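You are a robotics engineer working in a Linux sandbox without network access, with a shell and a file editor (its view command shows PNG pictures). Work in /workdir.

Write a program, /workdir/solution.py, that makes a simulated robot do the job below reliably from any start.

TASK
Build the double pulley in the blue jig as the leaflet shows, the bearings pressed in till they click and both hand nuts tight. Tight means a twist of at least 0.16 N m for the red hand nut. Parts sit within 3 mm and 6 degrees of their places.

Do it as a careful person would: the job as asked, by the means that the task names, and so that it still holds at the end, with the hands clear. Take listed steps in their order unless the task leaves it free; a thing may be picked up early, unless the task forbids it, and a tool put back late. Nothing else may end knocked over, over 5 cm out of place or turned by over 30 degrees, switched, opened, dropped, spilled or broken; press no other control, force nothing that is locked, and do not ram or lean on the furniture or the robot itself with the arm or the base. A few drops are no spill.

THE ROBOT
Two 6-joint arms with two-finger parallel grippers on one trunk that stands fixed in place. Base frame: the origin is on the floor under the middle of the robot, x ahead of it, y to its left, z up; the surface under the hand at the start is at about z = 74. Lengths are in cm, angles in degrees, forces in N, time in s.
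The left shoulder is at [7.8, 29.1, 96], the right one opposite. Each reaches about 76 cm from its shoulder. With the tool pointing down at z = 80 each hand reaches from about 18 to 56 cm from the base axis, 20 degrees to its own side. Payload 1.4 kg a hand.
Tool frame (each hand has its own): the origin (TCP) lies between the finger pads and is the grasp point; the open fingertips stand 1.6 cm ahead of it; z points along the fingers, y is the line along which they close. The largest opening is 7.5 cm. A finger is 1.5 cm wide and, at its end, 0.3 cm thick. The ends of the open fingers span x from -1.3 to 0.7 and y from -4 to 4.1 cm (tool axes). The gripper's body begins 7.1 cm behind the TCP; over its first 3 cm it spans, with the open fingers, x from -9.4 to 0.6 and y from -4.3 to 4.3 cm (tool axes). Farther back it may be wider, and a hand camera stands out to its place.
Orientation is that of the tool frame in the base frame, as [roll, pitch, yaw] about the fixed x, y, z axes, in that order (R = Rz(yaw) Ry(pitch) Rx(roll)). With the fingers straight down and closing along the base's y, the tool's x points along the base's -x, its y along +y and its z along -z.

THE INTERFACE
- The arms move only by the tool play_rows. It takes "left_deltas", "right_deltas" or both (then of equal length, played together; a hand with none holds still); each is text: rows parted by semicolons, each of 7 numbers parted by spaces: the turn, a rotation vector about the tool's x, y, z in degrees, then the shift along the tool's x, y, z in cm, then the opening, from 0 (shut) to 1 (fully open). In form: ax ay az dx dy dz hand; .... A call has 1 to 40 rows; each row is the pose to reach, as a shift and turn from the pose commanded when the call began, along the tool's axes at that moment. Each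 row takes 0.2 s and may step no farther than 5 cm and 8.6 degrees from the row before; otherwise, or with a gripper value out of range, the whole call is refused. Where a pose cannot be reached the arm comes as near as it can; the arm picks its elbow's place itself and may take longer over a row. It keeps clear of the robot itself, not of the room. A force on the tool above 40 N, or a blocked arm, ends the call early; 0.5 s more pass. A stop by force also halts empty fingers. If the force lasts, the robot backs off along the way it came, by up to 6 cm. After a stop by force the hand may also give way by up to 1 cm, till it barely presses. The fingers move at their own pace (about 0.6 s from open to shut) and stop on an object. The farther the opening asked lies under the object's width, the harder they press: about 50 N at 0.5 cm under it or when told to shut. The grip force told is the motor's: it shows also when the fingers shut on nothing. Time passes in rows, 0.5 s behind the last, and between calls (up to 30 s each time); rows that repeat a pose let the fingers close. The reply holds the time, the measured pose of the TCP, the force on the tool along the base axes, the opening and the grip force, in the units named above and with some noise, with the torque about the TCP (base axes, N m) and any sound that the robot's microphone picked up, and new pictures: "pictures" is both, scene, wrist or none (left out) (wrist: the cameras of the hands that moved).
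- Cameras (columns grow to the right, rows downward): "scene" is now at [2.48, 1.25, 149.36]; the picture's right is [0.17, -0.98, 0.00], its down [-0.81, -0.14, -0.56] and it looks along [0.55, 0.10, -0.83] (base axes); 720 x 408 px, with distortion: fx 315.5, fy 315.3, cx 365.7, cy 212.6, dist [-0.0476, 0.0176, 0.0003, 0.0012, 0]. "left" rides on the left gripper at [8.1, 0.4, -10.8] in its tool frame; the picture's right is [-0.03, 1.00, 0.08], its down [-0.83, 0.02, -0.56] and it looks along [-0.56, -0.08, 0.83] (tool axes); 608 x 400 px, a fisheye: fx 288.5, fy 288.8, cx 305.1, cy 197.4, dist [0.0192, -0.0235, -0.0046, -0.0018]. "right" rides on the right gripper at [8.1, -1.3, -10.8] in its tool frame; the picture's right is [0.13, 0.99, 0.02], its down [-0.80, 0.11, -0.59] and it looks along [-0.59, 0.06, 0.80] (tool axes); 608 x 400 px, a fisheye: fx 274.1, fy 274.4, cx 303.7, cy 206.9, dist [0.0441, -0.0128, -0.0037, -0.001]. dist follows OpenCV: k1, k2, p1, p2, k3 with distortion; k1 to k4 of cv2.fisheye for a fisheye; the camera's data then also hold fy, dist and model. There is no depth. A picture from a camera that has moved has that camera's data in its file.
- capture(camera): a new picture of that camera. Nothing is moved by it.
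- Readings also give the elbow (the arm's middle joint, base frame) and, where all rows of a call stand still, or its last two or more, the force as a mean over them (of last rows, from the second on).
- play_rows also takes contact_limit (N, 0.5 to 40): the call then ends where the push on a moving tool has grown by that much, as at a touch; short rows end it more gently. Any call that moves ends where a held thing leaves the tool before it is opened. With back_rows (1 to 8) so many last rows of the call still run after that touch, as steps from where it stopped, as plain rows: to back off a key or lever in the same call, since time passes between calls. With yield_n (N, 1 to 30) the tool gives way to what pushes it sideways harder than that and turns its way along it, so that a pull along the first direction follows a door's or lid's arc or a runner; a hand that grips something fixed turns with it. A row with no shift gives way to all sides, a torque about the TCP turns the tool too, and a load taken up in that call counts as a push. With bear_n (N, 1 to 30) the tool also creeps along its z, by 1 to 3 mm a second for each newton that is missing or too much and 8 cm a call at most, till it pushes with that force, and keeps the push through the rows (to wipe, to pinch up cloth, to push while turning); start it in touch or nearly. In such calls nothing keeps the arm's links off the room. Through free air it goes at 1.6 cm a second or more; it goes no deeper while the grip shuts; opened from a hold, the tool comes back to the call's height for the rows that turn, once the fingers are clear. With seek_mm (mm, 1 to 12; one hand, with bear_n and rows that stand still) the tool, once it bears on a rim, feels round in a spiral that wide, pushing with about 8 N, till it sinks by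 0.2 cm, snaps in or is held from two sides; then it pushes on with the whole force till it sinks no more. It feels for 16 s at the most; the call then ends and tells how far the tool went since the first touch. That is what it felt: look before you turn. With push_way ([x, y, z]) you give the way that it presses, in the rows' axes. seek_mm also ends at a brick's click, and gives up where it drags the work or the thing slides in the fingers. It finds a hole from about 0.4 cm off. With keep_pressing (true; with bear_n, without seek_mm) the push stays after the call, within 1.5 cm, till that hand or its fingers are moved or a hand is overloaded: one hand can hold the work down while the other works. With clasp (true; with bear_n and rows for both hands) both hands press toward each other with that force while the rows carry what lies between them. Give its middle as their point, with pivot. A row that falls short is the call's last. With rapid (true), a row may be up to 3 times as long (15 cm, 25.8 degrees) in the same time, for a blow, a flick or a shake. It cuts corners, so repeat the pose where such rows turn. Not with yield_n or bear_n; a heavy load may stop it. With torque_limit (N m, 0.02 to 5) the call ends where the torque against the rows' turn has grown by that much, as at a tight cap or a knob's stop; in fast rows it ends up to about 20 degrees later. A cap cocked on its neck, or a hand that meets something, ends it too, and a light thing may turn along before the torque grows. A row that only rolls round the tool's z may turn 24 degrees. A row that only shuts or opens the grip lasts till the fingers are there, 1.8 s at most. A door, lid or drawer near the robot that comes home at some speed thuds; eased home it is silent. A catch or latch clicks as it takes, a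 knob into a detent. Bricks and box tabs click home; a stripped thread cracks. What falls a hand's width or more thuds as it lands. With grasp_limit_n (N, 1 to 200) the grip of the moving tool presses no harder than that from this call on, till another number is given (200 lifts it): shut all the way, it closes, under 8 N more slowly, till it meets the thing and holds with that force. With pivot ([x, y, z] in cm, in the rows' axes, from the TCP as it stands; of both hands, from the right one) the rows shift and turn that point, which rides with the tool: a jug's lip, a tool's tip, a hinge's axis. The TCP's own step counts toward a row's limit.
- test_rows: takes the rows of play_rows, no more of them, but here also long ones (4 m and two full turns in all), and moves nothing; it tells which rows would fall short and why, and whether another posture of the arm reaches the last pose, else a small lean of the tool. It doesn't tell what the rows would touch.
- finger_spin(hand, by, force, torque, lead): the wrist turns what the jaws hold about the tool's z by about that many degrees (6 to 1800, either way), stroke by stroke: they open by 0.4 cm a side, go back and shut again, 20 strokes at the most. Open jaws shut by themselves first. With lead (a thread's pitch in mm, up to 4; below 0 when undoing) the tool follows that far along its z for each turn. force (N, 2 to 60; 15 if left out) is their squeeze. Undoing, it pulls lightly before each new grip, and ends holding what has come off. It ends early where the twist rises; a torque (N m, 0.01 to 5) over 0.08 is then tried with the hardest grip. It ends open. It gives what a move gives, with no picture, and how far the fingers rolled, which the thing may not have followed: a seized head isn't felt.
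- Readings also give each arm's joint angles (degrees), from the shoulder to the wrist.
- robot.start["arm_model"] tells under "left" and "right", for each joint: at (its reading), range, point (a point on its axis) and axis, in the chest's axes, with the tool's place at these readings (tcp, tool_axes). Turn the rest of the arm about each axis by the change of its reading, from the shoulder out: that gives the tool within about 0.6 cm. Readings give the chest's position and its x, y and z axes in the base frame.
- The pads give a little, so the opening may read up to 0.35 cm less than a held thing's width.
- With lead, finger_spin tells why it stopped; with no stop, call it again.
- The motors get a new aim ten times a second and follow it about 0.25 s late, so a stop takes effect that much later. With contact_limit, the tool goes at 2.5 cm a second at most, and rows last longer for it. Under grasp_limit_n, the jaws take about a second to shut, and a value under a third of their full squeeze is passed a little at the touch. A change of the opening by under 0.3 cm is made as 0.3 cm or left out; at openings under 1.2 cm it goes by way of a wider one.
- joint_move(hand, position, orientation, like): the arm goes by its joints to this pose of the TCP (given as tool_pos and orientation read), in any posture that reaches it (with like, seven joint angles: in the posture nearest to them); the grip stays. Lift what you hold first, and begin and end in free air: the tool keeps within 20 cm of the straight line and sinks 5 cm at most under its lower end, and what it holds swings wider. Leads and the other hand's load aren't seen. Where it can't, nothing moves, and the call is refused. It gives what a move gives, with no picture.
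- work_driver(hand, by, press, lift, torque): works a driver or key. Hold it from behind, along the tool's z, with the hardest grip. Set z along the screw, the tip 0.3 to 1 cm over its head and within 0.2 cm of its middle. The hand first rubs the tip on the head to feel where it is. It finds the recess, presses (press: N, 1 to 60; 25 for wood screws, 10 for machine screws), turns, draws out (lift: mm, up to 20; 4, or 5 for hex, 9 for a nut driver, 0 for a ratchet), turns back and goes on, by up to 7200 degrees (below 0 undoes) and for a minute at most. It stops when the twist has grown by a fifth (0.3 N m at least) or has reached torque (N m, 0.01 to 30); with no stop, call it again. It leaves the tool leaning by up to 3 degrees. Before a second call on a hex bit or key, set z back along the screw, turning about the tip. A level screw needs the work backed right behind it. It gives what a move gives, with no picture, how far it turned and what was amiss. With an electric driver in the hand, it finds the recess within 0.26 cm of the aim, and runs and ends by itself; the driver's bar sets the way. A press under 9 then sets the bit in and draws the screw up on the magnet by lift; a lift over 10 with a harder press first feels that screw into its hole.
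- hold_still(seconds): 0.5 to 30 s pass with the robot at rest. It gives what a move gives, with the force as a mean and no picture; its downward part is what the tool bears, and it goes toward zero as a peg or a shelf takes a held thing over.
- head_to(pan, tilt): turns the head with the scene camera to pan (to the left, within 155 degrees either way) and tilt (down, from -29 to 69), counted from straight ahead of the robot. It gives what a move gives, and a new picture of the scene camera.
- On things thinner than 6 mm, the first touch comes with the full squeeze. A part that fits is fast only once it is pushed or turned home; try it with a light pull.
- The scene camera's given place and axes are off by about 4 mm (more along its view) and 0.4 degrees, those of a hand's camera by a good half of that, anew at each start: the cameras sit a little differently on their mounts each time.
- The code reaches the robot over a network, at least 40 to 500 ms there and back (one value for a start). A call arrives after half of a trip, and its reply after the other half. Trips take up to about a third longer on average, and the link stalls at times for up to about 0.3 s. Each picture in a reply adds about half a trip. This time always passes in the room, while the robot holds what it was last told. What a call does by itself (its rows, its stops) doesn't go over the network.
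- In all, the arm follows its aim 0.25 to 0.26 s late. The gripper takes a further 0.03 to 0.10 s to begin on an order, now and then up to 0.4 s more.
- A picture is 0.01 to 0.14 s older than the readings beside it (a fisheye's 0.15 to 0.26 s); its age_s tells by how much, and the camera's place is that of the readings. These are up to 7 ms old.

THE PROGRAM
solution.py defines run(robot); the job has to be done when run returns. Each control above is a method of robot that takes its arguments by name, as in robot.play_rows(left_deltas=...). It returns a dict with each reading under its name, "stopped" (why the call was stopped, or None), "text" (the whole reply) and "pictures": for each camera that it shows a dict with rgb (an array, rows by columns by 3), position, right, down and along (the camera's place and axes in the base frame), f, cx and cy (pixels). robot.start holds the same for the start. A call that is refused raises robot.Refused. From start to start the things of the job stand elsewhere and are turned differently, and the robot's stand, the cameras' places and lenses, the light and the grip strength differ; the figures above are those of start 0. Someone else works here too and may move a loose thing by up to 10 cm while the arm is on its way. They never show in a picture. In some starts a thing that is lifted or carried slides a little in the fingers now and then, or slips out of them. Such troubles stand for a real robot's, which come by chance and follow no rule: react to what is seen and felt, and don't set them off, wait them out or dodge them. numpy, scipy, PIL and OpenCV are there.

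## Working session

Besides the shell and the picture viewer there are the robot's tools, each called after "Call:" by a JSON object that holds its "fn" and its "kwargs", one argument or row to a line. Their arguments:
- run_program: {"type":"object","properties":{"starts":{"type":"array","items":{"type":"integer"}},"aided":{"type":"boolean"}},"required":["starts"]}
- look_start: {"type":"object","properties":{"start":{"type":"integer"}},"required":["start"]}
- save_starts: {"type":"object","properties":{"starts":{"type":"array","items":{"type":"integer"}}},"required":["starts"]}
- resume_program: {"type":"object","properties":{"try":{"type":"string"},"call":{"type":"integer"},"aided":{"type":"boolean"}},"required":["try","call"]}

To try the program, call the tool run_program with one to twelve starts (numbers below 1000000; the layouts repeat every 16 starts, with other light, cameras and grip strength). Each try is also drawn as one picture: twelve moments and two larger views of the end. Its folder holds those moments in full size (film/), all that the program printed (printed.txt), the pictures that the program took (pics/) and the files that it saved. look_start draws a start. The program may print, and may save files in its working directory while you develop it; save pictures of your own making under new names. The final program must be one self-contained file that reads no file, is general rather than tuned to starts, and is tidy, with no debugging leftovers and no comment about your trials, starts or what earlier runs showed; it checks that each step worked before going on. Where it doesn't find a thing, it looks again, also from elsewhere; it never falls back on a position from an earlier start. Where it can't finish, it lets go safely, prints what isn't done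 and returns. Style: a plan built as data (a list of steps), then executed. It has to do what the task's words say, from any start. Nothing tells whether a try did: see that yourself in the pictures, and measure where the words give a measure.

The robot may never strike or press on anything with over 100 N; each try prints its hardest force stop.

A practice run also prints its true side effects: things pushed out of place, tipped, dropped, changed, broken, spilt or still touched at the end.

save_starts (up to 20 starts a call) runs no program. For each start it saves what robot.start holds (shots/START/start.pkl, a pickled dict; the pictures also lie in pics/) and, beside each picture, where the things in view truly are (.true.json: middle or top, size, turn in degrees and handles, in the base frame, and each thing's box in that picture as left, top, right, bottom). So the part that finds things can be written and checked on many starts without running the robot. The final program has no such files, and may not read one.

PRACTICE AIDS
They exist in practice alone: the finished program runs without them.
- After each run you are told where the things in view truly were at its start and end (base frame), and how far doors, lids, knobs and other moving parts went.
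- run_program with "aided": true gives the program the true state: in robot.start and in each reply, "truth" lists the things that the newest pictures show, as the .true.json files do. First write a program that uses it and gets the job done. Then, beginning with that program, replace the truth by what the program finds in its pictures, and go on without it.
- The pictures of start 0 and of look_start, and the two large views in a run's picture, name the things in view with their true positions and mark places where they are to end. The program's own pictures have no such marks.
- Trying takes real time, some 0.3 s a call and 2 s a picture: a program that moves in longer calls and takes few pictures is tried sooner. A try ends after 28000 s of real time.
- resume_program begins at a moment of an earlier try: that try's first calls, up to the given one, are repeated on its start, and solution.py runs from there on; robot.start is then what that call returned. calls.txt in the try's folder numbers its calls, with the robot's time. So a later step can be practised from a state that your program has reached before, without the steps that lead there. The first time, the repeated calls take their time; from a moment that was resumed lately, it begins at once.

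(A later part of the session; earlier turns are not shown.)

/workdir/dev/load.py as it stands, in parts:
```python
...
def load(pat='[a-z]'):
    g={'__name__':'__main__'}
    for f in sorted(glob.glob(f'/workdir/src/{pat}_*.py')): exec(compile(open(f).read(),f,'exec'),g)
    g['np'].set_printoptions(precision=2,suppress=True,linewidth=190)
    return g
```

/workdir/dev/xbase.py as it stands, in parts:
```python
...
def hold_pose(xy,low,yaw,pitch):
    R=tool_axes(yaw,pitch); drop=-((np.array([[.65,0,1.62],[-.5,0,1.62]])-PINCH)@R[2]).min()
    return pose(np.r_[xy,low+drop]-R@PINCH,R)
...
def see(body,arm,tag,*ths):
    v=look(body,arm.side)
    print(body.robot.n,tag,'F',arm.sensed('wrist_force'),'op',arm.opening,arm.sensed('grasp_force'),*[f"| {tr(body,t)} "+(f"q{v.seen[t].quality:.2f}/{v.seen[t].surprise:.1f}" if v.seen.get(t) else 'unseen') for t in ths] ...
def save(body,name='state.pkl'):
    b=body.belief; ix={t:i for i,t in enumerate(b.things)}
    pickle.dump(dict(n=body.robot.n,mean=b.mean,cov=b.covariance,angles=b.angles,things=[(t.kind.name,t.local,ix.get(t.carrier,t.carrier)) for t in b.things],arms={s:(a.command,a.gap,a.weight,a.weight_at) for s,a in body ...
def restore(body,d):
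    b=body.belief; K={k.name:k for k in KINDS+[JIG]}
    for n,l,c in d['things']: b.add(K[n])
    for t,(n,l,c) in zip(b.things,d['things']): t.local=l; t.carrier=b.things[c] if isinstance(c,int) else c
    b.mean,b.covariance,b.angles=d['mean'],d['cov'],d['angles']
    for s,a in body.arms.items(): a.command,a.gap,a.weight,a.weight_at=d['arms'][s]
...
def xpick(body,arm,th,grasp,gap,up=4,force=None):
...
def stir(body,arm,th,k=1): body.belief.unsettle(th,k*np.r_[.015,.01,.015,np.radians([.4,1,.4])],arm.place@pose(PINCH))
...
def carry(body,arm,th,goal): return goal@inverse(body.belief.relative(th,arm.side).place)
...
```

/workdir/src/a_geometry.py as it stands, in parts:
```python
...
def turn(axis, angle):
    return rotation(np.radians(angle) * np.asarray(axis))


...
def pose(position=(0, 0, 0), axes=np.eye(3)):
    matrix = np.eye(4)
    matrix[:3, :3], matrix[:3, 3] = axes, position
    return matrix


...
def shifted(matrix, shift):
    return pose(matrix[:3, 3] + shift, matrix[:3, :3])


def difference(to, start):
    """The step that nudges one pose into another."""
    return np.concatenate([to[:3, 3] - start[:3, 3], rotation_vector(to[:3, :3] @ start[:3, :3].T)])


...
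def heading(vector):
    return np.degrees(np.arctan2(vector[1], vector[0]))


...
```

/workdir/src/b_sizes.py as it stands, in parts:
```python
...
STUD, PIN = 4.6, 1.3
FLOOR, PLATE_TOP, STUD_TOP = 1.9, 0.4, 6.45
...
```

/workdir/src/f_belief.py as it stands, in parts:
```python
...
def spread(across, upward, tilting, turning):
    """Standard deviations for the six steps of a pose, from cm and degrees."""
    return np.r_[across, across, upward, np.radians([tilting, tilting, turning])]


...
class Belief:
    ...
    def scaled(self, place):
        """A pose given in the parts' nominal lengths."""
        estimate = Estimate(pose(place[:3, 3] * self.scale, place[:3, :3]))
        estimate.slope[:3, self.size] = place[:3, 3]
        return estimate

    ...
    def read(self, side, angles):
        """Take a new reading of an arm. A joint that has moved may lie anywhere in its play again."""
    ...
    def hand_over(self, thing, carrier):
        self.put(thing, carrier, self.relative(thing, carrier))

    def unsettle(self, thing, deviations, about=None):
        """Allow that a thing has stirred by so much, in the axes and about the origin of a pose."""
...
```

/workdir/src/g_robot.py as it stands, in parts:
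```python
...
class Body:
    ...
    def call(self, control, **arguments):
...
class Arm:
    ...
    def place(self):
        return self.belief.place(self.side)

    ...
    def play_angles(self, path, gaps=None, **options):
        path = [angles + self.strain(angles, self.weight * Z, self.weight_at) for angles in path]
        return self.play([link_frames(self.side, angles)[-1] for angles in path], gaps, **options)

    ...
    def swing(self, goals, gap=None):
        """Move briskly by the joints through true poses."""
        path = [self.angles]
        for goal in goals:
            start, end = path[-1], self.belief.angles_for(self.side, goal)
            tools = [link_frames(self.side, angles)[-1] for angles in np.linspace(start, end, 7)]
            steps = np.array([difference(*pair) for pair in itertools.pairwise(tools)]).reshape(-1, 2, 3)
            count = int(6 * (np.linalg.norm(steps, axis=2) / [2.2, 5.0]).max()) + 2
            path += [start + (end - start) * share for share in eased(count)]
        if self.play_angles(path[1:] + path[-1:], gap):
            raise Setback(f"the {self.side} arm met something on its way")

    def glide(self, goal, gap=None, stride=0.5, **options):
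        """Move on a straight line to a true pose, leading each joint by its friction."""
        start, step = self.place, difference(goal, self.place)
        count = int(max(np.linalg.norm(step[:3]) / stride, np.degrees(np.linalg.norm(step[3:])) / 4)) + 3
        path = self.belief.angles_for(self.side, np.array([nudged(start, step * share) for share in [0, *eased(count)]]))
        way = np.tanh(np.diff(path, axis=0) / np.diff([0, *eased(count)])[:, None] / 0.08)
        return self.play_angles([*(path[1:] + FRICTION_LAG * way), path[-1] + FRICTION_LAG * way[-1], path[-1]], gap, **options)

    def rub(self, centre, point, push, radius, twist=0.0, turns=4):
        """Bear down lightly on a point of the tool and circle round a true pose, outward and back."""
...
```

```bash
cd /workdir && cat dev/xb.sh dev/xbase.py dev/x1.py dev/replay.py dev/pics.py
```

```text
#!/bin/bash
# xb.sh experiment.py [state.pkl]
cd /workdir; cat src/[a-j]_*.py dev/xbase.py > solution.py
if [ -n "$2" ]; then echo "import base64; STATE=pickle.loads(base64.b64decode('$(base64 -w0 $2)'))" >> solution.py; fi
cat $1 >> solution.py

# ---- dev scaffolding ----
import pickle,time,copy
np.set_printoptions(linewidth=200,formatter={'float':lambda v:f'{v:5.2f}'})
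KINDS=[PLATE,GUARD,COVER,BUSH,WHEEL,SPACER,BUSH,WHEEL,SPACER,BEARING,NUT,BEARING,NUT]
TN={PLATE:'studded side plate',GUARD:'orange cable guard',COVER:'drilled side plate',BUSH:'brass bush',WHEEL:'black pulley wheel',SPACER:'white spacer',BEARING:'ball bearing',NUT:'red hand nut'}
class Rec:
    def __init__(s,robot): s.r=robot; s.start=robot.start; s.Refused=robot.Refused; s.log=[]; s.truth=robot.start.get('truth',[]); s.n=0
    def __getattr__(s,name):
        def f(**kw):
            r=getattr(s.r,name)(**kw); s.log.append((name,kw,r)); s.n+=1
            if r.get('pictures') and 'truth' in r: s.truth=r['truth']
            extra=[l for l in r['text'].split('\n') if not l.startswith(('left','right','clock','chest','head pan','taken','played'))]
            if extra or r.get('stopped'): print('   >>',s.n,name,r.get('stopped'),extra)
            return r
        return f
WT={PLATE:2.7,GUARD:.25,COVER:1.9,BUSH:.35,WHEEL:.7,SPACER:.03,BEARING:.25,NUT:.15}
PINCH=np.array([-.1,0,1.0])
def hold_pose(xy,low,yaw,pitch):
    R=tool_axes(yaw,pitch); drop=-((np.array([[.65,0,1.62],[-.5,0,1.62]])-PINCH)@R[2]).min()
    return pose(np.r_[xy,low+drop]-R@PINCH,R)
def tr(body,th):
    P=body.belief.place(th); c=apply(P,[0,0,th.kind.height/2*body.belief.scale])
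    ts=[t for t in body.robot.truth if t['name']==TN.get(th.kind)]
    if not ts: return f'{th.kind.name} {c} no truth'
    t=min(ts,key=lambda t:np.linalg.norm(c-t['centre']))
    return f"{th.kind.name} {c} y{heading(P[:3,0]):.1f} t{tilt(P):.1f} true {t['centre']} y{t['yaw']:.0f} t{t['tilt']}"
def see(body,arm,tag,*ths):
    v=look(body,arm.side)
    print(body.robot.n,tag,'F',arm.sensed('wrist_force'),'op',arm.opening,arm.sensed('grasp_force'),*[f"| {tr(body,t)} "+(f"q{v.seen[t].quality:.2f}/{v.seen[t].surprise:.1f}" if v.seen.get(t) else 'unseen') for t in ths]); return v
def save(body,name='state.pkl'):
    b=body.belief; ix={t:i for i,t in enumerate(b.things)}
    pickle.dump(dict(n=body.robot.n,mean=b.mean,cov=b.covariance,angles=b.angles,things=[(t.kind.name,t.local,ix.get(t.carrier,t.carrier)) for t in b.things],arms={s:(a.command,a.gap,a.weight,a.weight_at) for s,a in body.arms.items()}),open(name,'wb')); print('saved',name,'at call',body.robot.n)
def restore(body,d):
    b=body.belief; K={k.name:k for k in KINDS+[JIG]}
    for n,l,c in d['things']: b.add(K[n])
    for t,(n,l,c) in zip(b.things,d['things']): t.local=l; t.carrier=b.things[c] if isinstance(c,int) else c
    b.mean,b.covariance,b.angles=d['mean'],d['cov'],d['angles']
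    for s,a in body.arms.items(): a.command,a.gap,a.weight,a.weight_at=d['arms'][s]
def init(body,jigp):
    b=body.belief
    for a in body.arms.values(): a.park()
    r=body.call('head_to',pan=0,tilt=58)
    for k,t in zip(KINDS,r['truth']): xput(b,b.add(k),None,Estimate(pose([*t['centre'][:2],1.15 if k is COVER else 0],turn(Z,t['yaw']))),spread(.1,.1 if k is COVER else 0,0,2))
    jig=b.add(JIG); xput(b,jig,None,Estimate(pose([*jigp[:2],0],turn(Z,jigp[2]))),spread(.5,0,0,2))
    b.mean[b.level]=r['truth'][0]['foot_top_z'][0]; b.covariance[b.level,b.level]=.04**2
    View(body,'scene',r['pictures']['scene']).track_all()
    for s in SHOULDERS:
        v=View(body,s,body.robot.capture(camera=s)['pictures'][s]); f=v.track_fingers(); print('fingers',f and f.quality)
def xpick(body,arm,th,grasp,gap,up=4,force=None):
    b=body.belief
    arm.swing([shifted(grasp(),Z*(up+5))],gap); see(body,arm,'over',th)
    arm.glide(shifted(grasp(),Z*up),stride=1); see(body,arm,'near',th)
    for i in range(3):
        arm.glide(grasp()); see(body,arm,'down',th); e=difference(arm.place,grasp()); print('   err',e[:3],np.degrees(e[3:]))
        if np.abs(e[:3]).max()<.15: break
    arm.grip(0,**({'grasp_limit_n':force} if force else {})); b.unsettle(th,spread(.15,0.01,.5,3)); see(body,arm,'shut',th)
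    b.hand_over(th,arm.side); stir(body,arm,th)
    arm.weight=WT[th.kind]*b.scale**3; arm.weight_at=apply(b.relative(th,arm.side).place,[0,0,1.])
    g=shifted(arm.place,Z*5); q=b.angles_for(arm.side,g); arm.glide(g,stride=1); print('   lift err',arm.angles-q,'per N',arm.strain(q,Z,arm.weight_at)); see(body,arm,'lifted',th)
    print('   in hand',b.relative(th,arm.side).place[:3,3])
def xput(b,t,c,l,d): b.put(t,c,l); b.unsettle(t,d)
def stir(body,arm,th,k=1): body.belief.unsettle(th,k*np.r_[.015,.01,.015,np.radians([.4,1,.4])],arm.place@pose(PINCH))
def down(arm): return [float(v) for v in -arm.place[2,:3]]
def carry(body,arm,th,goal): return goal@inverse(body.belief.relative(th,arm.side).place)
def run(robot):
    robot=Rec(robot); body=Body(robot)
    try: experiment(body)
    finally: pickle.dump(robot.log,open('log.pkl','wb'))
def experiment(body):
    init(body,(45.58,4.66,91.1)); b=body.belief; arm=body.arms['left']
    plate,guard,cover,bush,wheel,spacer,bush2,wheel2,spacer2,bearing,nut,bearing2,nut2,jig=b.things
    xpick(body,arm,plate,lambda:b.place(plate)@hold_pose([-STUD*b.scale,0],2.5,39,18),4,up=5)
    goal=lambda:b.place(jig)@pose(Z*FLOOR*b.scale,turn(Z,180))
    arm.swing([shifted(carry(body,arm,plate,goal()),Z*5)]); stir(body,arm,plate); see(body,arm,'overjig',plate,jig)
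    for dz in (1.5,1.2):
        arm.glide(shifted(carry(body,arm,plate,goal()),Z*dz+Y*.1)); see(body,arm,f'dz{dz}',plate,jig); e=difference(b.place(plate),goal()); print('   err',e[:3],np.degrees(e[3:]))
    arm.glide(shifted(carry(body,arm,plate,goal()),Z*.2+Y*.15),stride=.15); see(body,arm,'landed',plate,jig)
    arm.rub(carry(body,arm,plate,goal()),arm.weight_at,.5,.5,2); see(body,arm,'rubbed',plate,jig)
    arm.weight=0; arm.play_angles([arm.angles]*2,3); xput(b,plate,jig,b.scaled(pose(Z*FLOOR,turn(Z,180))),spread(.15,.15,.3,1)); see(body,arm,'released',plate,jig)
    arm.glide(shifted(arm.place,Z*7),stride=1); see(body,arm,'left',plate,jig); print(b.relative(plate,jig).place[:3,3]/b.scale)
    body.call('hold_still',seconds=.5); save(body,'s0.pkl')
    xpick(body,arm,bush,lambda:pose(b.place(bush)[:3,3])@hold_pose([0,0],.9,-10,18),4,up=2.5)
    stud=lambda:apply(b.place(plate),np.array([-STUD,0,STUD_TOP])*b.scale)
    R=turn(Z,heading(b.place(bush)[:3,0])-10)
    arm.swing([shifted(arm.place,Z*6),carry(body,arm,bush,pose(stud()+Z*2.5,R))]); see(body,arm,'overstud',bush,plate)
    arm.glide(carry(body,arm,bush,pose(stud()+Z*.7,R))); see(body,arm,'overstud',bush,plate)
    body.call('hold_still',seconds=.5); save(body)
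    for i,(dx,dy) in enumerate([(0,0),(0,0),(0,0),(.2,0),(-.2,0),(0,.2),(0,-.2),(.35,0),(-.35,0),(0,.35),(0,-.35)]):
        G=lambda z:carry(body,arm,bush,pose(stud()+[dx,dy,z],R))
        def rel(): return b.place(bush)[:3,3]-stud()
        arm.glide(G(.5)); b.unsettle(plate,spread(.05,0,0,.3)); v=look(body,'left'); print(dx,dy,rel(),tr(body,plate),v.shows(plate))
        arm.glide(G(-.4),stride=.15); look(body,'left'); print('      landed',rel(),tr(body,bush))
        if rel()[2]>-.2:
            arm.rub(G(0),arm.weight_at,1.5,.5); look(body,'left'); print('      rubbed',rel(),tr(body,bush))
        arm.glide(shifted(arm.place,Z*(.6-rel()[2])))
# replay.py RUN [solution]: runs a program against the logged replies; collects views
import os; os.environ["OMP_NUM_THREADS"]=os.environ["OPENBLAS_NUM_THREADS"]="1"
import sys,pickle,io,contextlib,numpy as np,cv2
sys.path.insert(0,'/workdir/dev')
from mont import mont
class End(BaseException): pass
def replay(run,sol=None,upto=10**9,quiet=True,hook=None):
    L=pickle.load(open(f'/workdir/runs/{run}/log.pkl','rb')); sol=sol or f'/workdir/runs/{run}/solution.py'
    st=run.split('start')[1]
    class Fake:
        class Refused(Exception): pass
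        start=pickle.load(open(f'/workdir/runs/{run}/start.pkl' if os.path.exists(f'/workdir/runs/{run}/start.pkl') else f'/workdir/shots/{st}/start.pkl','rb')); n=0
        def __getattr__(s,name):
            def f(**kw):
                if Fake.n>=min(len(L),upto) or L[Fake.n][0]!=name: raise End()
                Fake.n+=1; return L[Fake.n-1][2]
            return f
    g={'__name__':'__main__'}; exec(compile(open(sol).read(),sol,'exec'),g); views={}
    old=g['View'].track_all
    def ta(self,*a,**k):
        if hook: hook(g,Fake.n,self)
        r=old(self,*a,**k); views[Fake.n]=(self.picture,self.solids(),[(t.kind,self.seen.get(t)) for t in self.belief.known()]); return r
    g['View'].track_all=ta; cwd=os.getcwd(); os.makedirs('/tmp/rp',exist_ok=True); os.chdir('/tmp/rp')
    try:
        with contextlib.redirect_stdout(io.StringIO()) if quiet else contextlib.nullcontext(): g['run'](Fake())
    except End: pass
    os.chdir(cwd); return g,L,views
def draw(g,raw,view,focus=None,size=520,half=None,sighted=False,only=None,dots=True):
    pic,solids,seen=view; outs=[]
    for i,(k,s) in enumerate(seen):
        if only is not None and i not in only: continue
        o=g['Outline'](pic,k.prisms,s.place if sighted and s else solids[i][1],solids[:i]+solids[i+1:])
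        if o.count: outs.append((i,o.pixels))
    if focus is None: c=np.array(raw.shape[1::-1])/2; h=half or 200
    elif isinstance(focus,int): px=dict(outs)[focus]; c=(px.max(0)+px.min(0))/2; h=half or (px.max(0)-px.min(0)).max()/2+8
    else: c=pic.project(g['apply'](solids[focus[0]][1],focus[1])); h=half or 50
    sc=size/2/h*(-1 if pic.fisheye else 1); A=np.array([[sc,0,size/2-sc*c[0]],[0,sc,size/2-sc*c[1]]]); im=cv2.warpAffine(raw,A,(size,size),flags=cv2.INTER_CUBIC)
    for i,px in outs if dots else []:
        for u in px: cv2.circle(im,tuple(int(a) for a in (A@[*u,1])*16),13,[(255,0,0),(255,255,0),(0,255,255),(255,0,255),(0,255,0)][i%5 if i<13 else 1],-1,cv2.LINE_AA,4)
    return im
def rgb(L,n): return list(L[n-1][2]['pictures'].values())[0]['rgb']
import sys,pickle; sys.path.insert(0,'/workdir/dev')
from mont import mont
L=pickle.load(open(f'/workdir/runs/{sys.argv[1]}/log.pkl','rb'))
items=[(n,list(L[int(n)-1][2]['pictures'].values())[0]['rgb']) for n in sys.argv[2:]]
mont(items,'/workdir/dev/v0.png',cols=3 if len(items)>4 else 2,crop=(64,0,544,400))
```

View /workdir/start0/pics/000_scene.png

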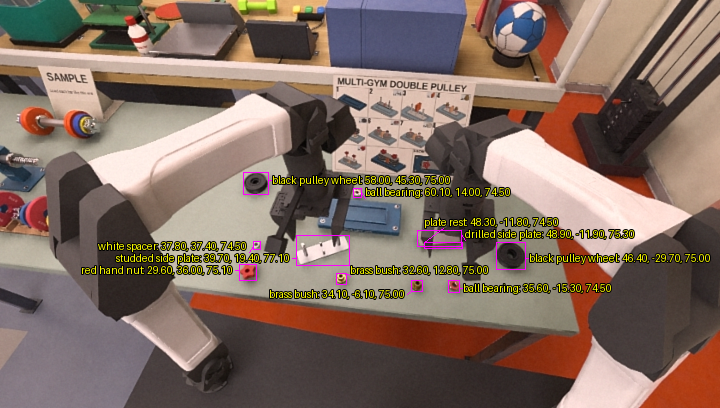

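```bash
cd /workdir && cat runs/014_start6/printed.txt | cut -c1-260 && cat dev/mont.py && ls runs/014_start6
```

```text
fingers 0.6558743539699124
fingers 0.4683076060185117
7 over F [-1.10  0.50 -0.40] op 4.0 0.1 | studded plate [54.44 37.40 76.42] y-11.0 t0.0 true [54.4, 37.4, 76.4] y-11 t0 q0.88/1.2
9 near F [ 2.10  0.70  0.00] op 4.0 0.1 | studded plate [54.41 37.39 76.42] y-11.1 t0.0 true [54.4, 37.4, 76.4] y-11 t0 q0.87/0.6
11 down F [ 4.00  0.20 -1.40] op 4.0 0.0 | studded plate [54.41 37.39 76.42] y-11.1 t0.0 true [54.4, 37.4, 76.4] y-11 t0 q0.81/0.9
   err [-0.05 -0.03 -0.04] [-0.22  0.08 -0.36]
13 shut F [-1.20 -0.90  0.50] op 0.87 56.8 | studded plate [54.40 37.37 76.42] y-11.1 t0.1 true [54.4, 37.4, 76.4] y-11 t0 q0.81/0.4
   lift err [-0.19  0.14  0.18 -0.52 -0.09 -0.06] per N [ 0.00 -0.34 -0.23 -0.53  0.08 -0.06]
15 lifted F [ 2.10  1.30 -2.30] op 0.87 56.7 | studded plate [54.46 37.35 81.24] y-11.1 t0.2 true [54.4, 37.3, 81.2] y-11 t0 q0.79/1.7
   in hand [-2.54 -2.75  5.21]
17 overjig F [-0.10 -0.40 -3.50] op 0.87 57.5 | studded plate [45.57  4.87 82.69] y-88.4 t0.8 true [45.5, 4.8, 82.7] y-88 t1 q0.57/4.0 | jig [45.56  4.70 74.49] no truth q0.54/3.3
19 dz1.5 F [-1.20  0.60 -1.90] op 0.87 56.9 | studded plate [45.51  4.73 79.87] y-88.9 t0.1 true [45.5, 4.6, 79.9] y-89 t0 q0.60/3.2 | jig [45.57  4.70 74.49] no truth q0.49/0.9
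   err [-0.05  0.04  1.61] [ 0.04 -0.05  0.16]
21 dz1.2 F [ 1.50 -1.30 -3.60] op 0.87 56.3 | studded plate [45.48  4.64 79.55] y-89.1 t0.1 true [45.5, 4.6, 79.5] y-89 t0 q0.61/3.4 | jig [45.57  4.70 74.49] no truth q0.51/1.1
   err [-0.09 -0.06  1.28] [-0.05 -0.01  0.00]
23 landed F [-0.60  0.50 -2.30] op 0.87 57.1 | studded plate [45.54  4.79 78.51] y-89.3 t0.2 true [45.6, 4.7, 78.5] y-89 t0 q0.72/5.1 | jig [45.58  4.69 74.49] no truth q0.49/2.0
25 rubbed F [-4.90  0.90 -1.70] op 0.87 56.9 | studded plate [45.61  4.75 78.33] y-89.1 t0.2 true [45.6, 4.6, 78.3] y-89 t0 q0.61/4.8 | jig [45.58  4.69 74.49] no truth q0.48/2.0
27 released F [-2.30  1.40 -0.30] op 2.97 0.0 | studded plate [45.64  4.60 78.32] y-88.5 t0.0 true [45.6, 4.6, 78.3] y-89 t0 q0.66/1.2 | jig [45.58  4.68 74.49] no truth q0.50/3.5
29 left F [ 1.80 -0.10  0.10] op 2.97 0.1 | studded plate [45.65  4.56 78.30] y-88.7 t0.1 true [45.6, 4.6, 78.3] y-89 t0 q0.66/2.8 | jig [45.59  4.68 74.49] no truth q0.62/2.4
[-0.12 -0.07  1.93]
saved s0.pkl at call 30
32 over F [ 1.30 -1.10 -1.30] op 3.97 0.0 | bush [46.66 24.80 74.34] y-55.4 t0.0 true [46.6, 24.8, 74.3] y-55 t0 q0.67/1.1
34 near F [-1.00  0.90  0.10] op 3.97 0.1 | bush [46.64 24.79 74.34] y-55.3 t0.0 true [46.6, 24.8, 74.3] y-55 t0 q0.72/0.9
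36 down F [ 0.10  0.50  0.20] op 3.97 0.0 | bush [46.64 24.78 74.34] y-55.1 t0.0 true [46.6, 24.8, 74.3] y-55 t0 q0.63/0.7
   err [-0.18 -0.04 -0.16] [ 0.08  0.34  0.11]
38 down F [ 1.60 -0.20 -0.70] op 3.97 0.1 | bush [46.63 24.78 74.34] y-55.0 t0.0 true [46.6, 24.8, 74.3] y-55 t0 q0.69/0.5
   err [ 0.07 -0.03  0.02] [ 0.13 -0.10 -0.07]
40 shut F [-0.30 -1.00 -0.50] op 1.62 56.7 | bush [46.63 24.76 74.34] y-55.3 t0.2 true [46.6, 24.7, 74.3] y-55 t0 q0.65/0.6
   lift err [-0.06 -0.05  0.16 -0.13 -0.01 -0.05] per N [ 0.00 -0.28 -0.19 -0.29  0.02 -0.00]
42 lifted F [ 0.40  0.00 -0.50] op 1.62 56.7 | bush [46.58 24.77 79.31] y-55.2 t0.7 true [46.6, 24.7, 79.3] y-55 t0 q0.64/1.3
   in hand [ 0.44  0.01  2.59]
44 overstud F [ 1.00 -0.70  0.20] op 1.62 57.1 | bush [45.47  9.18 85.26] y-64.9 t0.2 true [45.5, 9.1, 85.1] y-66 t1 q0.59/3.0 | studded plate [45.62  4.58 78.29] y-88.8 t0.2 true [45.6, 4.6, 78.3] y-89 t0 q0.69/0.9
46 overstud F [-1.90  1.00 -0.50] op 1.62 56.9 | bush [45.27  8.97 83.02] y-65.4 t0.5 true [45.3, 8.9, 82.9] y-66 t1 q0.57/1.4 | studded plate [45.62  4.58 78.29] y-88.8 t0.2 true [45.6, 4.6, 78.3] y-89 t0 q0.66/0.7
saved state.pkl at call 47
0 0 [-0.18  0.01  0.33] studded plate [45.62  4.57 78.30] y-89.0 t0.2 true [45.6, 4.6, 78.3] y-89 t0 True
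      landed [-0.10  0.11 -0.45] bush [45.42  9.13 82.02] y-64.8 t0.3 true [45.5, 9.1, 81.9] y-65 t1
0 0 [-0.08  0.06  0.36] studded plate [45.61  4.58 78.30] y-88.9 t0.2 true [45.6, 4.6, 78.3] y-89 t0 True
      landed [-0.09  0.08 -0.50] bush [45.43  9.11 81.96] y-64.9 t0.4 true [45.5, 9.1, 81.9] y-66 t1
0 0 [-0.00  0.15  0.44] studded plate [45.60  4.58 78.30] y-88.8 t0.2 true [45.6, 4.6, 78.3] y-89 t0 True
      landed [-0.12  0.03 -0.65] bush [45.38  9.06 81.82] y-65.2 t0.3 true [45.4, 9.0, 81.8] y-66 t1
0.2 0 [ 0.32 -0.12  0.58] studded plate [45.59  4.58 78.30] y-88.9 t0.2 true [45.6, 4.6, 78.3] y-88 t0 True
      landed [ 0.14 -0.18  0.06] bush [45.63  8.85 82.52] y-65.3 t0.0 true [45.7, 8.9, 82.5] y-66 t1
      rubbed [-0.16  0.15 -0.32] bush [45.34  9.20 82.14] y-65.0 t1.0 true [45.4, 9.2, 82.1] y-66 t1
-0.2 0 [-0.28  0.21  0.41] studded plate [45.57  4.67 78.30] y-89.1 t0.2 true [45.5, 4.7, 78.3] y-89 t0 True
      landed [-0.10 -0.04 -0.02] bush [45.37  9.10 82.45] y-65.4 t0.5 true [45.4, 9.1, 82.4] y-66 t2
      rubbed [-0.08  0.25 -0.39] bush [45.40  9.38 82.08] y-65.0 t0.4 true [45.3, 9.2, 82.0] y-66 t2
0 0.2 [-0.12  0.31  0.36] studded plate [45.54  4.67 78.30] y-89.2 t0.2 true [45.5, 4.7, 78.3] y-89 t0 True
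      landed [ 0.03  0.34 -0.05] bush [45.50  9.47 82.41] y-64.9 t0.4 true [45.4, 9.3, 82.4] y-66 t2
      rubbed [-0.11  0.16 -0.42] bush [45.37  9.29 82.04] y-65.4 t0.4 true [45.3, 9.2, 82.0] y-67 t1
0 -0.2 [-0.11 -0.07  0.42] studded plate [45.54  4.69 78.30] y-89.2 t0.2 true [45.5, 4.7, 78.3] y-89 t0 True
      landed [-0.10  0.02 -0.37] bush [45.38  9.15 82.09] y-65.3 t0.3 true [45.4, 9.1, 82.1] y-66 t1
0.35 0 [ 0.22  0.16  0.34] studded plate [45.55  4.68 78.30] y-89.2 t0.2 true [45.5, 4.7, 78.3] y-89 t0 True
      landed [ 0.00  0.05 -0.37] bush [45.51  9.19 82.09] y-65.1 t0.6 true [45.5, 9.2, 82.1] y-66 t1
-0.35 0 [-0.43  0.09  0.66] studded plate [45.58  4.69 78.30] y-89.4 t0.2 true [45.5, 4.7, 78.3] y-89 t0 True
      landed [-0.37  0.01  0.04] bush [45.15  9.16 82.50] y-65.2 t0.2 true [45.2, 9.2, 82.5] y-66 t2
      rubbed [-0.15  0.19 -0.07] bush [45.35  9.33 82.39] y-65.1 t0.6 true [45.3, 9.2, 82.4] y-66 t2
0 0.35 [-0.10  0.21  0.46] studded plate [45.55  4.68 78.30] y-89.2 t0.2 true [45.5, 4.7, 78.3] y-89 t0 True
      landed [-0.05  0.12 -0.34] bush [45.44  9.27 82.12] y-65.4 t0.3 true [45.4, 9.3, 82.1] y-67 t2
0 -0.35 [-0.13 -0.34  0.44] studded plate [45.55  4.69 78.30] y-89.3 t0.2 true [45.5, 4.7, 78.3] y-89 t0 True
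      landed [-0.15 -0.38  0.07] bush [45.33  8.77 82.53] y-65.2 t0.2 true [45.3, 8.8, 82.5] y-66 t2
      rubbed [-0.17 -0.16  0.08] bush [45.31  8.99 82.54] y-65.3 t0.3 true [45.2, 8.9, 82.5] y-67 t1
import pickle,sys,numpy as np,cv2
from PIL import Image
def mont(items,out,cols=3,crop=None,scale=1):
    ims=[]
    for name,im in items:
        if im.shape[1]==608: im=im[::-1,::-1]
        if crop: im=im[crop[1]:crop[3],crop[0]:crop[2]]
        im=cv2.resize(np.ascontiguousarray(im),None,fx=scale,fy=scale,interpolation=cv2.INTER_CUBIC)
        cv2.putText(im,name,(3,14),0,0.5,(255,255,0),1); ims.append(im)
    H=max(i.shape[0] for i in ims);W=max(i.shape[1] for i in ims)
    ims=[np.pad(i,((0,H-i.shape[0]),(0,W-i.shape[1]),(0,0))) for i in ims]
    while len(ims)%cols: ims.append(ims[0]*0)
    Image.fromarray(np.vstack([np.hstack(ims[i:i+cols]) for i in range(0,len(ims),cols)])).save(out)
calls.txt
film
film.png
log.pkl
pics
printed.txt
s0.pkl
solution.py
state.pkl
```

```bash
cd /workdir && python3 -c "
import pickle
L=pickle.load(open('runs/014_start6/log.pkl','rb'))
for t in L[2][2]['truth']: print(t)
print(L[12][2]['text']); print(L[11][2]['text']); print(L[11][2].keys())
"; python3 dev/pics.py 014_start6 9 21 29 46
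```

```text
{'name': 'studded side plate', 'centre': [54.4, 37.4, 76.4], 'size': [13.6, 4.3, 6.3], 'yaw': -11.0, 'tilt': 0, 'foot_top_z': [73.3, 79.5]}
{'name': 'orange cable guard', 'centre': [33.5, 27.5, 75.3], 'size': [1.4, 4.1, 4.0], 'yaw': -29.0, 'tilt': 0, 'foot_top_z': [73.3, 77.3]}
{'name': 'drilled side plate', 'centre': [51.9, -21.8, 74.6], 'size': [13.6, 4.3, 0.4], 'yaw': -65.0, 'tilt': 0, 'foot_top_z': [74.4, 74.8]}
{'name': 'brass bush', 'centre': [46.6, 24.8, 74.3], 'size': [2.5, 2.5, 2.1], 'yaw': -55.0, 'tilt': 0, 'foot_top_z': [73.3, 75.3]}
{'name': 'black pulley wheel', 'centre': [37.9, 35.9, 74.3], 'size': [6.8, 6.8, 2.1], 'yaw': -4.0, 'tilt': 0, 'foot_top_z': [73.3, 75.4]}
{'name': 'white spacer', 'centre': [45.1, 19.1, 73.7], 'size': [1.8, 1.8, 1.0], 'yaw': 48.0, 'tilt': 0, 'foot_top_z': [73.3, 74.2]}
{'name': 'brass bush', 'centre': [31.6, 13.5, 74.3], 'size': [2.5, 2.5, 2.1], 'yaw': 45.0, 'tilt': 0, 'foot_top_z': [73.3, 75.3]}
{'name': 'black pulley wheel', 'centre': [39.2, -21.2, 74.3], 'size': [6.8, 6.8, 2.1], 'yaw': 107.0, 'tilt': 0, 'foot_top_z': [73.3, 75.4]}
{'name': 'white spacer', 'centre': [36.8, -9.8, 73.7], 'size': [1.8, 1.8, 1.0], 'yaw': -110.0, 'tilt': 0, 'foot_top_z': [73.3, 74.2]}
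{'name': 'ball bearing', 'centre': [53.0, 8.4, 73.7], 'size': [2.5, 2.5, 1.0], 'yaw': -149.0, 'tilt': 0, 'foot_top_z': [73.3, 74.2]}
{'name': 'red hand nut', 'centre': [32.4, -31.1, 74.4], 'size': [3.8, 4.0, 2.3], 'yaw': -173.0, 'tilt': 0, 'foot_top_z': [73.3, 75.6]}
{'name': 'ball bearing', 'centre': [30.9, 8.7, 73.7], 'size': [2.5, 2.5, 1.0], 'yaw': -105.0, 'tilt': 0, 'foot_top_z': [73.3, 74.2]}
{'name': 'red hand nut', 'centre': [33.0, 0.2, 74.4], 'size': [3.8, 4.0, 2.3], 'yaw': 67.0, 'tilt': 0, 'foot_top_z': [73.3, 75.6]}
{'name': 'yellow weight plate', 'centre': [31.6, 85.9, 76.9], 'size': [5.8, 5.8, 0.8], 'yaw': 1.0, 'tilt': 90, 'foot_top_z': [73.7, 80.2]}
{'name': 'red weight plate', 'centre': [31.5, 90.3, 78.8], 'size': [9.6, 9.6, 1.1], 'yaw': 1.0, 'tilt': 90, 'foot_top_z': [73.4, 84.2]}
taken
clock: 29.2
left_tool_pos: [49.73, 38.2, 77.78]
left_orientation: [-177.9, 20.7, -150.7]
left_wrist_force: [-1.2, -0.9, 0.5]
left_mean force: [-0.82, -0.19, 0.16]
left_moment: [0.05, 0.01, -0.06]
left_opening: 0.87
left_grasp_force: 56.8
left_joint angles: [-10.7, 40.7, 0.0, 97.3, 21.6, 94.5, 17.4]
left_elbow: [24.9, 33.6, 115.99]
right_tool_pos: [22.01, -54.92, 97.94]
right_orientation: [-179.9, 0.1, 125.0]
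right_wrist_force: [-0.5, -0.2, -0.8]
right_mean force: [-0.36, 0.81, -0.29]
right_moment: [-0.03, -0.01, -0.01]
right_opening: 7.5
right_grasp_force: 0.2
right_joint angles: [-56.9, 14.8, 0.0, 87.9, 77.2, 90.1, -2.0]
right_elbow: [10.81, -37.32, 121.48]
left joints allow a turn about the tool's z of: [140.0, -100.0]
chest position: [0.01, -0.01, 96.0]
chest axes: [[1.0, 0.0, 0.0], [0.0, 1.0, 0.0], [0.0, 0.0, 1.0]]
head pan, tilt: [0.0, 58.0]
dict_keys(['stopped', 'text', 'clock', 'left_tool_pos', 'left_orientation', 'left_wrist_force', 'left_mean force', 'left_moment', 'left_opening', 'left_grasp_force', 'left_joint angles', 'left_elbow', 'right_tool_pos', 'right_orientation', 'right_wrist_force', 'right_mean force', 'right_moment', 'right_opening', 'right_grasp_force', 'right_joint angles', 'right_elbow', "left joints allow a turn about the tool's z of", 'chest position', 'chest axes', 'head pan, tilt', 'truth', 'pictures'])
```

View /workdir/dev/v0.png

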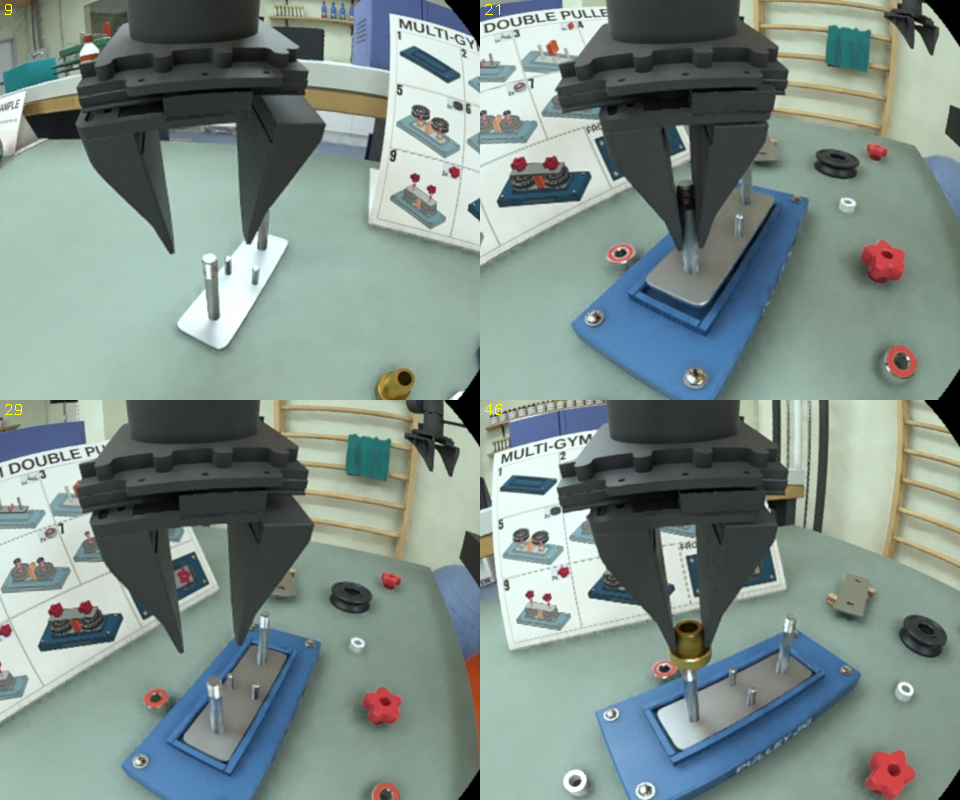

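```bash
cd /workdir && cat >> dev/xbase.py <<'EOF'
def rel(b,th,goal): return difference(b.place(th),goal())
def xenter(body,arm,th,goal,mouth,under,twist=0):
    b=body.belief; G=lambda z:carry(body,arm,th,shifted(goal(),Z*(z+mouth)))
    for attempt in range(4):
        arm.glide(G(.6)); 
        for u in under: b.unsettle(u,spread(.04,0,0,.3))
        see(body,arm,' hover',th); print('     ',rel(b,th,goal)[:3]-Z*mouth,np.degrees(rel(b,th,goal)[3:]))
        arm.glide(G(-.4),stride=.15); see(body,arm,' landed',th); print('     ',rel(b,th,goal)[:3]-Z*mouth)
        if rel(b,th,goal)[2]-mouth<-.22: return True
        arm.rub(G(0),arm.weight_at,1.5,.5,twist); see(body,arm,' rubbed',th); print('     ',rel(b,th,goal)[:3]-Z*mouth)
        if rel(b,th,goal)[2]-mouth<-.22: return True
    raise Exception('not entered')
def xplace(body,arm,th,base,local,mouths,gap,under,twist=0):
    b=body.belief; goal=lambda:b.place(base)@b.scaled(local).place
    top=shifted(carry(body,arm,th,goal()),Z*(mouths[0]+2.5))
    up=arm.place.copy(); up[2,3]=max(top[2,3],86); over=top.copy(); over[2,3]=up[2,3]
    arm.swing([up,over,top]); stir(body,arm,th); see(body,arm,'above',th,base)
    for m in mouths: xenter(body,arm,th,goal,m*b.scale,under,twist)
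    arm.glide(carry(body,arm,th,goal()),stride=.3); see(body,arm,'down',th); print('     ',rel(b,th,goal)[:3])
    b.hand_over(th,base); arm.weight=0; arm.play_angles([arm.angles]*2,gap); b.unsettle(th,spread(.08,.15,1,1)); see(body,arm,'released',th); print('     ',rel(b,th,goal)[:3])
    g=arm.place.copy(); g[2,3]=86; arm.glide(g,stride=1); see(body,arm,'left',th,base); print('     ',rel(b,th,goal)[:3])
def xround(body,arm,th,plate,x,z,mouths,low,yaw0,yaw1,gap,under,pitch=18,up=2.5):
    b=body.belief
    xpick(body,arm,th,lambda:pose(b.place(th)[:3,3])@hold_pose([0,0],low,yaw0,pitch),gap,up=up)
    a=heading(b.place(th)[:3,0])+yaw1-yaw0-heading(b.place(plate)[:3,0])
    xplace(body,arm,th,plate,pose([x,0,z],turn(Z,a)),[m-z for m in mouths],gap,under)
EOF
cat > dev/x2.py <<'EOF'
def experiment(body):
    restore(body,STATE); b=body.belief; arm=body.arms['left']
    plate,guard,cover,bush,wheel,spacer,bush2,wheel2,spacer2,bearing,nut,bearing2,nut2,jig=b.things
    xpick(body,arm,guard,lambda:b.place(guard)@hold_pose([0,0],2.6,90,15),4,up=3)
    xplace(body,arm,guard,plate,pose(Z*PLATE_TOP),[1.65],3,[plate],4)
    body.call('hold_still',seconds=.5); save(body,'s1.pkl')
    xround(body,arm,bush,plate,-STUD,PLATE_TOP,[STUD_TOP],.9,-10,-20,3.5,[plate])
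    xround(body,arm,bush2,plate,STUD,PLATE_TOP,[STUD_TOP],.9,-30,-20,3.5,[plate])
    body.call('hold_still',seconds=.5); save(body,'s2.pkl')
    xround(body,arm,wheel,plate,-STUD,1.1,[STUD_TOP,2.5],.3,0,-55,7.5,[plate])
    body.call('hold_still',seconds=.5); save(body,'s3.pkl')
    xround(body,arm,bearing2,plate,-STUD,3.2,[STUD_TOP],.3,-40,-25,4,[plate,wheel])
    body.call('hold_still',seconds=.5); save(body,'s4.pkl')
EOF
dev/xb.sh dev/x2.py runs/014_start6/s0.pkl
```

```text
(no output)
```

Call:
{"fn": "resume_program", "kwargs": {
  "try": "014_start6",
  "call": 30,
  "aided": true
}}

```text
start 6: the program crashed; ended at 65 s after 1 calls; force stops 0; side effects: none; picture: runs/015_start6/film.png
truly, at the start (base frame, cm): studded side plate middle [54.4, 37.4, 76.4], turned -11.0 degrees; orange cable guard middle [33.5, 27.5, 75.3], turned -29.0 degrees; drilled side plate middle [51.9, -21.8, 74.6], turned -65.0 degrees; brass bush middle [46.6, 24.8, 74.3], turned -55.0 degrees; black pulley wheel middle [37.9, 35.9, 74.3], turned -4.0 degrees; white spacer middle [45.1, 19.1, 73.7], turned 48.0 degrees; brass bush middle [31.6, 13.5, 74.3], turned 45.0 degrees; black pulley wheel middle [39.2, -21.2, 74.3], turned 107.0 degrees; white spacer middle [36.8, -9.8, 73.7], turned -110.0 degrees; ball bearing middle [53.0, 8.4, 73.7], turned -149.0 degrees; red hand nut middle [32.4, -31.1, 74.4], turned -173.0 degrees; ball bearing middle [30.9, 8.7, 73.7], turned -105.0 degrees; red hand nut middle [33.0, 0.2, 74.4], turned 67.0 degrees; plate rest middle [52.2, -22.1, 73.8], turned -92.0 degrees
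truly, at the end (base frame, cm): studded side plate middle [45.6, 4.6, 78.3], turned -89.0 degrees; orange cable guard middle [33.5, 27.5, 75.3], turned -29.0 degrees; drilled side plate middle [51.9, -21.8, 74.6], turned -65.0 degrees; brass bush middle [46.6, 24.8, 74.3], turned -55.0 degrees; black pulley wheel middle [37.9, 35.9, 74.3], turned -4.0 degrees; white spacer middle [45.1, 19.1, 73.7], turned 48.0 degrees; brass bush middle [31.6, 13.5, 74.3], turned 45.0 degrees; black pulley wheel middle [39.2, -21.2, 74.3], turned 107.0 degrees; white spacer middle [36.8, -9.8, 73.7], turned -110.0 degrees; ball bearing middle [53.0, 8.4, 73.7], turned -149.0 degrees; red hand nut middle [32.4, -31.1, 74.4], turned -173.0 degrees; ball bearing middle [30.9, 8.7, 73.7], turned -105.0 degrees; red hand nut middle [33.0, 0.2, 74.4], turned 67.0 degrees; leaflet middle [72.0, 3.9, 86.0], turned -99.0 degrees; plate rest middle [52.2, -22.1, 73.8], turned -92.0 degrees
Traceback (most recent call last):
  File "solution.py", line 712, in call
    self.reply = getattr(self.robot, control)(**arguments)
                 ~~~~~~~~~~~~~~~~~~~~~~~~~~~~^^^^^^^^^^^^^
  File "solution.py", line 890, in f
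    r=getattr(s.r,name)(**kw); s.log.append((name,kw,r)); s.n+=1
Refused: row 4 steps farther than a row can; nothing moved

The above exception was the direct cause of the following exception:

Traceback (most recent call last):
  File "solution.py", line 947, in run
    try: experiment(body)
         ~~~~~~~~~~^^^^^^
  File "solution.py", line 979, in experiment
    xpick(body,arm,guard,lambda:b.place(guard)@hold_pose([0,0],2.6,90,15),4,up=3)
    ~~~~~^^^^^^^^^^^^^^^^^^^^^^^^^^^^^^^^^^^^^^^^^^^^^^^^^^^^^^^^^^^^^^^^^^^^^^^^
  File "solution.py", line 931, in xpick
    arm.swing([shifted(grasp(),Z*(up+5))],gap); see(body,arm,'over',th)
    ~~~~~~~~~^^^^^^^^^^^^^^^^^^^^^^^^^^^^^^^^^
  File "solution.py", line 780, in swing
    if self.play_angles(path[1:] + path[-1:], gap):
       ~~~~~~~~~~~~~~~~^^^^^^^^^^^^^^^^^^^^^^^^^^^
  File "solution.py", line 766, in play_angles
    return self.play([link_frames(self.side, angles)[-1] for angles in path], gaps, **options)
           ~~~~~~~~~^^^^^^^^^^^^^^^^^^^^^^^^^^^^^^^^^^^^^^^^^^^^^^^^^^^^^^^^^^^^^^^^^^^^^^^^^^
  File "solution.py", line 754, in play
    stopped = self.body.call("play_rows", **{f"{self.side}_deltas": text}, **options)["stopped"]
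              ~~~~~~~~~~~~~~^^^^^^^^^^^^^^^^^^^^^^^^^^^^^^^^^^^^^^^^^^^^^^^^^^^^^^^^^
  File "solution.py", line 714, in call
    raise Setback(f"the robot refused {control}: {refusal}") from refusal
<run_path>.Setback: the robot refused play_rows: row 4 steps farther than a row can; nothing moved
```

```bash
cd /workdir && python3 - <<'EOF'
s=open('src/g_robot.py').read()
s=s.replace("/ [2.2, 5.0]).max())","/ [2.2, np.radians(5.0)]).max())")
open('src/g_robot.py','w').write(s)
EOF
dev/xb.sh dev/x2.py runs/014_start6/s0.pkl
```

```text
(no output)
```

Call:
{"fn": "resume_program", "kwargs": {
  "try": "014_start6",
  "call": 30,
  "aided": true
}}

```text
start 6: the program ran to its end; ended at 292 s after 124 calls; force stops 0; side effects: none; picture: runs/016_start6/film.png
truly, at the start (base frame, cm): studded side plate middle [54.4, 37.4, 76.4], turned -11.0 degrees; orange cable guard middle [33.5, 27.5, 75.3], turned -29.0 degrees; drilled side plate middle [51.9, -21.8, 74.6], turned -65.0 degrees; brass bush middle [46.6, 24.8, 74.3], turned -55.0 degrees; black pulley wheel middle [37.9, 35.9, 74.3], turned -4.0 degrees; white spacer middle [45.1, 19.1, 73.7], turned 48.0 degrees; brass bush middle [31.6, 13.5, 74.3], turned 45.0 degrees; black pulley wheel middle [39.2, -21.2, 74.3], turned 107.0 degrees; white spacer middle [36.8, -9.8, 73.7], turned -110.0 degrees; ball bearing middle [53.0, 8.4, 73.7], turned -149.0 degrees; red hand nut middle [32.4, -31.1, 74.4], turned -173.0 degrees; ball bearing middle [30.9, 8.7, 73.7], turned -105.0 degrees; red hand nut middle [33.0, 0.2, 74.4], turned 67.0 degrees; plate rest middle [52.2, -22.1, 73.8], turned -92.0 degrees
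truly, at the end (base frame, cm): studded side plate middle [45.5, 4.6, 78.3], turned -89.0 degrees; orange cable guard middle [45.5, 4.7, 77.6], turned -89.0 degrees; drilled side plate middle [51.9, -21.8, 74.6], turned -65.0 degrees; black pulley wheel middle [45.4, 9.1, 77.4], turned -59.0 degrees; white spacer middle [45.1, 19.1, 73.7], turned 48.0 degrees; brass bush middle [45.7, 0.1, 76.6], turned 50.0 degrees; black pulley wheel middle [39.2, -21.2, 74.3], turned 107.0 degrees; white spacer middle [36.8, -9.8, 73.7], turned -110.0 degrees; ball bearing middle [53.0, 8.4, 73.7], turned -149.0 degrees; red hand nut middle [32.4, -31.1, 74.4], turned -173.0 degrees; ball bearing middle [45.4, 9.1, 78.3], turned -89.0 degrees; red hand nut middle [33.0, 0.2, 74.4], turned 67.0 degrees; leaflet middle [72.0, 3.9, 86.0], turned -99.0 degrees; plate rest middle [52.2, -22.1, 73.8], turned -92.0 degrees
heel [45.46  9.14 77.48] y-60.1 t0.2 true [45.4, 9.1, 77.4] y-59 t0 q0.63/0.9 | studded plate [45.53  4.65 78.35] y-89.2 t0.3 true [45.5, 4.6, 78.3] y-89 t0 q0.52/0.7
      [-0.02  0.02  0.14]
saved s3.pkl at call 97
99 over F [ 0.90  1.40 -0.60] op 4.0 0.1 | bearing [30.87  8.66 73.79] y-105.3 t0.0 true [30.9, 8.7, 73.7] y-105 t0 q0.91/0.9
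101 near F [ 0.10  0.70 -0.80] op 4.0 0.1 | bearing [30.87  8.66 73.79] y-105.2 t0.0 true [30.9, 8.7, 73.7] y-105 t0 q0.77/0.7
103 down F [ 1.30 -3.40 -2.70] op 4.0 0.1 | bearing [30.87  8.66 73.79] y-105.3 t0.0 true [30.9, 8.7, 73.7] y-105 t0 q0.65/1.2
   err [ 0.01  0.17 -0.09] [-0.02  0.27  0.37]
105 down F [-2.80  2.90  0.80] op 4.0 0.1 | bearing [30.87  8.66 73.79] y-105.3 t0.0 true [30.9, 8.7, 73.7] y-105 t0 q0.64/0.9
   err [-0.16 -0.05 -0.11] [ 0.27 -0.04 -0.45]
107 down F [ 0.50  0.60  2.20] op 4.0 0.2 | bearing [30.87  8.67 73.79] y-105.4 t0.0 true [30.9, 8.7, 73.7] y-105 t0 q0.64/0.8
   err [ 0.14 -0.08  0.09] [-0.15 -0.17 -0.16]
109 shut F [-0.20 -0.30  2.90] op 2.36 57.6 | bearing [30.97  8.77 73.78] y-104.9 t0.2 true [31.0, 8.8, 73.7] y-105 t0 q0.65/1.2
   lift err [-0.07 -0.06  0.12 -0.25  0.01  0.03] per N [ 0.00 -0.22 -0.17 -0.29  0.02 -0.01]
111 lifted F [ 0.00 -0.90 -0.60] op 2.36 56.4 | bearing [31.02  8.70 78.72] y-104.8 t0.2 true [31.0, 8.7, 78.7] y-105 t0 q0.71/2.0
   in hand [ 0.43  0.01  2.12]
113 above F [-1.10  0.70  0.10] op 2.35 56.5 | bearing [45.26  8.77 84.77] y-90.6 t1.3 true [45.2, 8.8, 84.8] y-91 t1 q0.76/1.1 | studded plate [45.53  4.67 78.35] y-89.2 t0.3 true [45.5, 4.6, 78.3] y-89 t0 q0.62/0.7
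115  hover F [ 4.80 -3.10 -0.60] op 2.35 57.5 | bearing [45.38  8.93 82.52] y-90.0 t0.6 true [45.3, 9.1, 82.5] y-90 t0 q0.70/7.1
      [-0.07 -0.21  0.56] [-0.02 -0.31 -0.43]
117  landed F [ 1.20 -0.80  0.10] op 2.35 57.4 | bearing [45.46  9.13 81.39] y-89.7 t0.5 true [45.4, 9.1, 81.4] y-90 t0 q0.75/2.3
      [ 0.00  0.00 -0.57]
119 down F [-1.10  1.30 -1.20] op 2.35 57.1 | bearing [45.51  9.11 78.91] y-89.7 t0.5 true [45.4, 9.1, 78.9] y-90 t1 q0.66/3.7
      [ 0.06 -0.01  0.11]
121 released F [-0.40 -0.20  0.60] op 3.95 0.1 | bearing [45.50  9.11 78.33] y-89.8 t0.1 true [45.4, 9.1, 78.3] y-89 t0 q0.67/3.9
      [ 0.04 -0.01 -0.47]
123 left F [ 1.10 -0.70  0.10] op 3.95 0.2 | bearing [45.46  9.12 78.35] y-90.0 t0.1 true [45.4, 9.1, 78.3] y-89 t0 q0.77/1.2 | studded plate [45.53  4.66 78.35] y-89.1 t0.3 true [45.5, 4.6, 78.3] y-89 t0 q0.67/0.8
      [ 0.01 -0.00 -0.45]
saved s4.pkl at call 124
```

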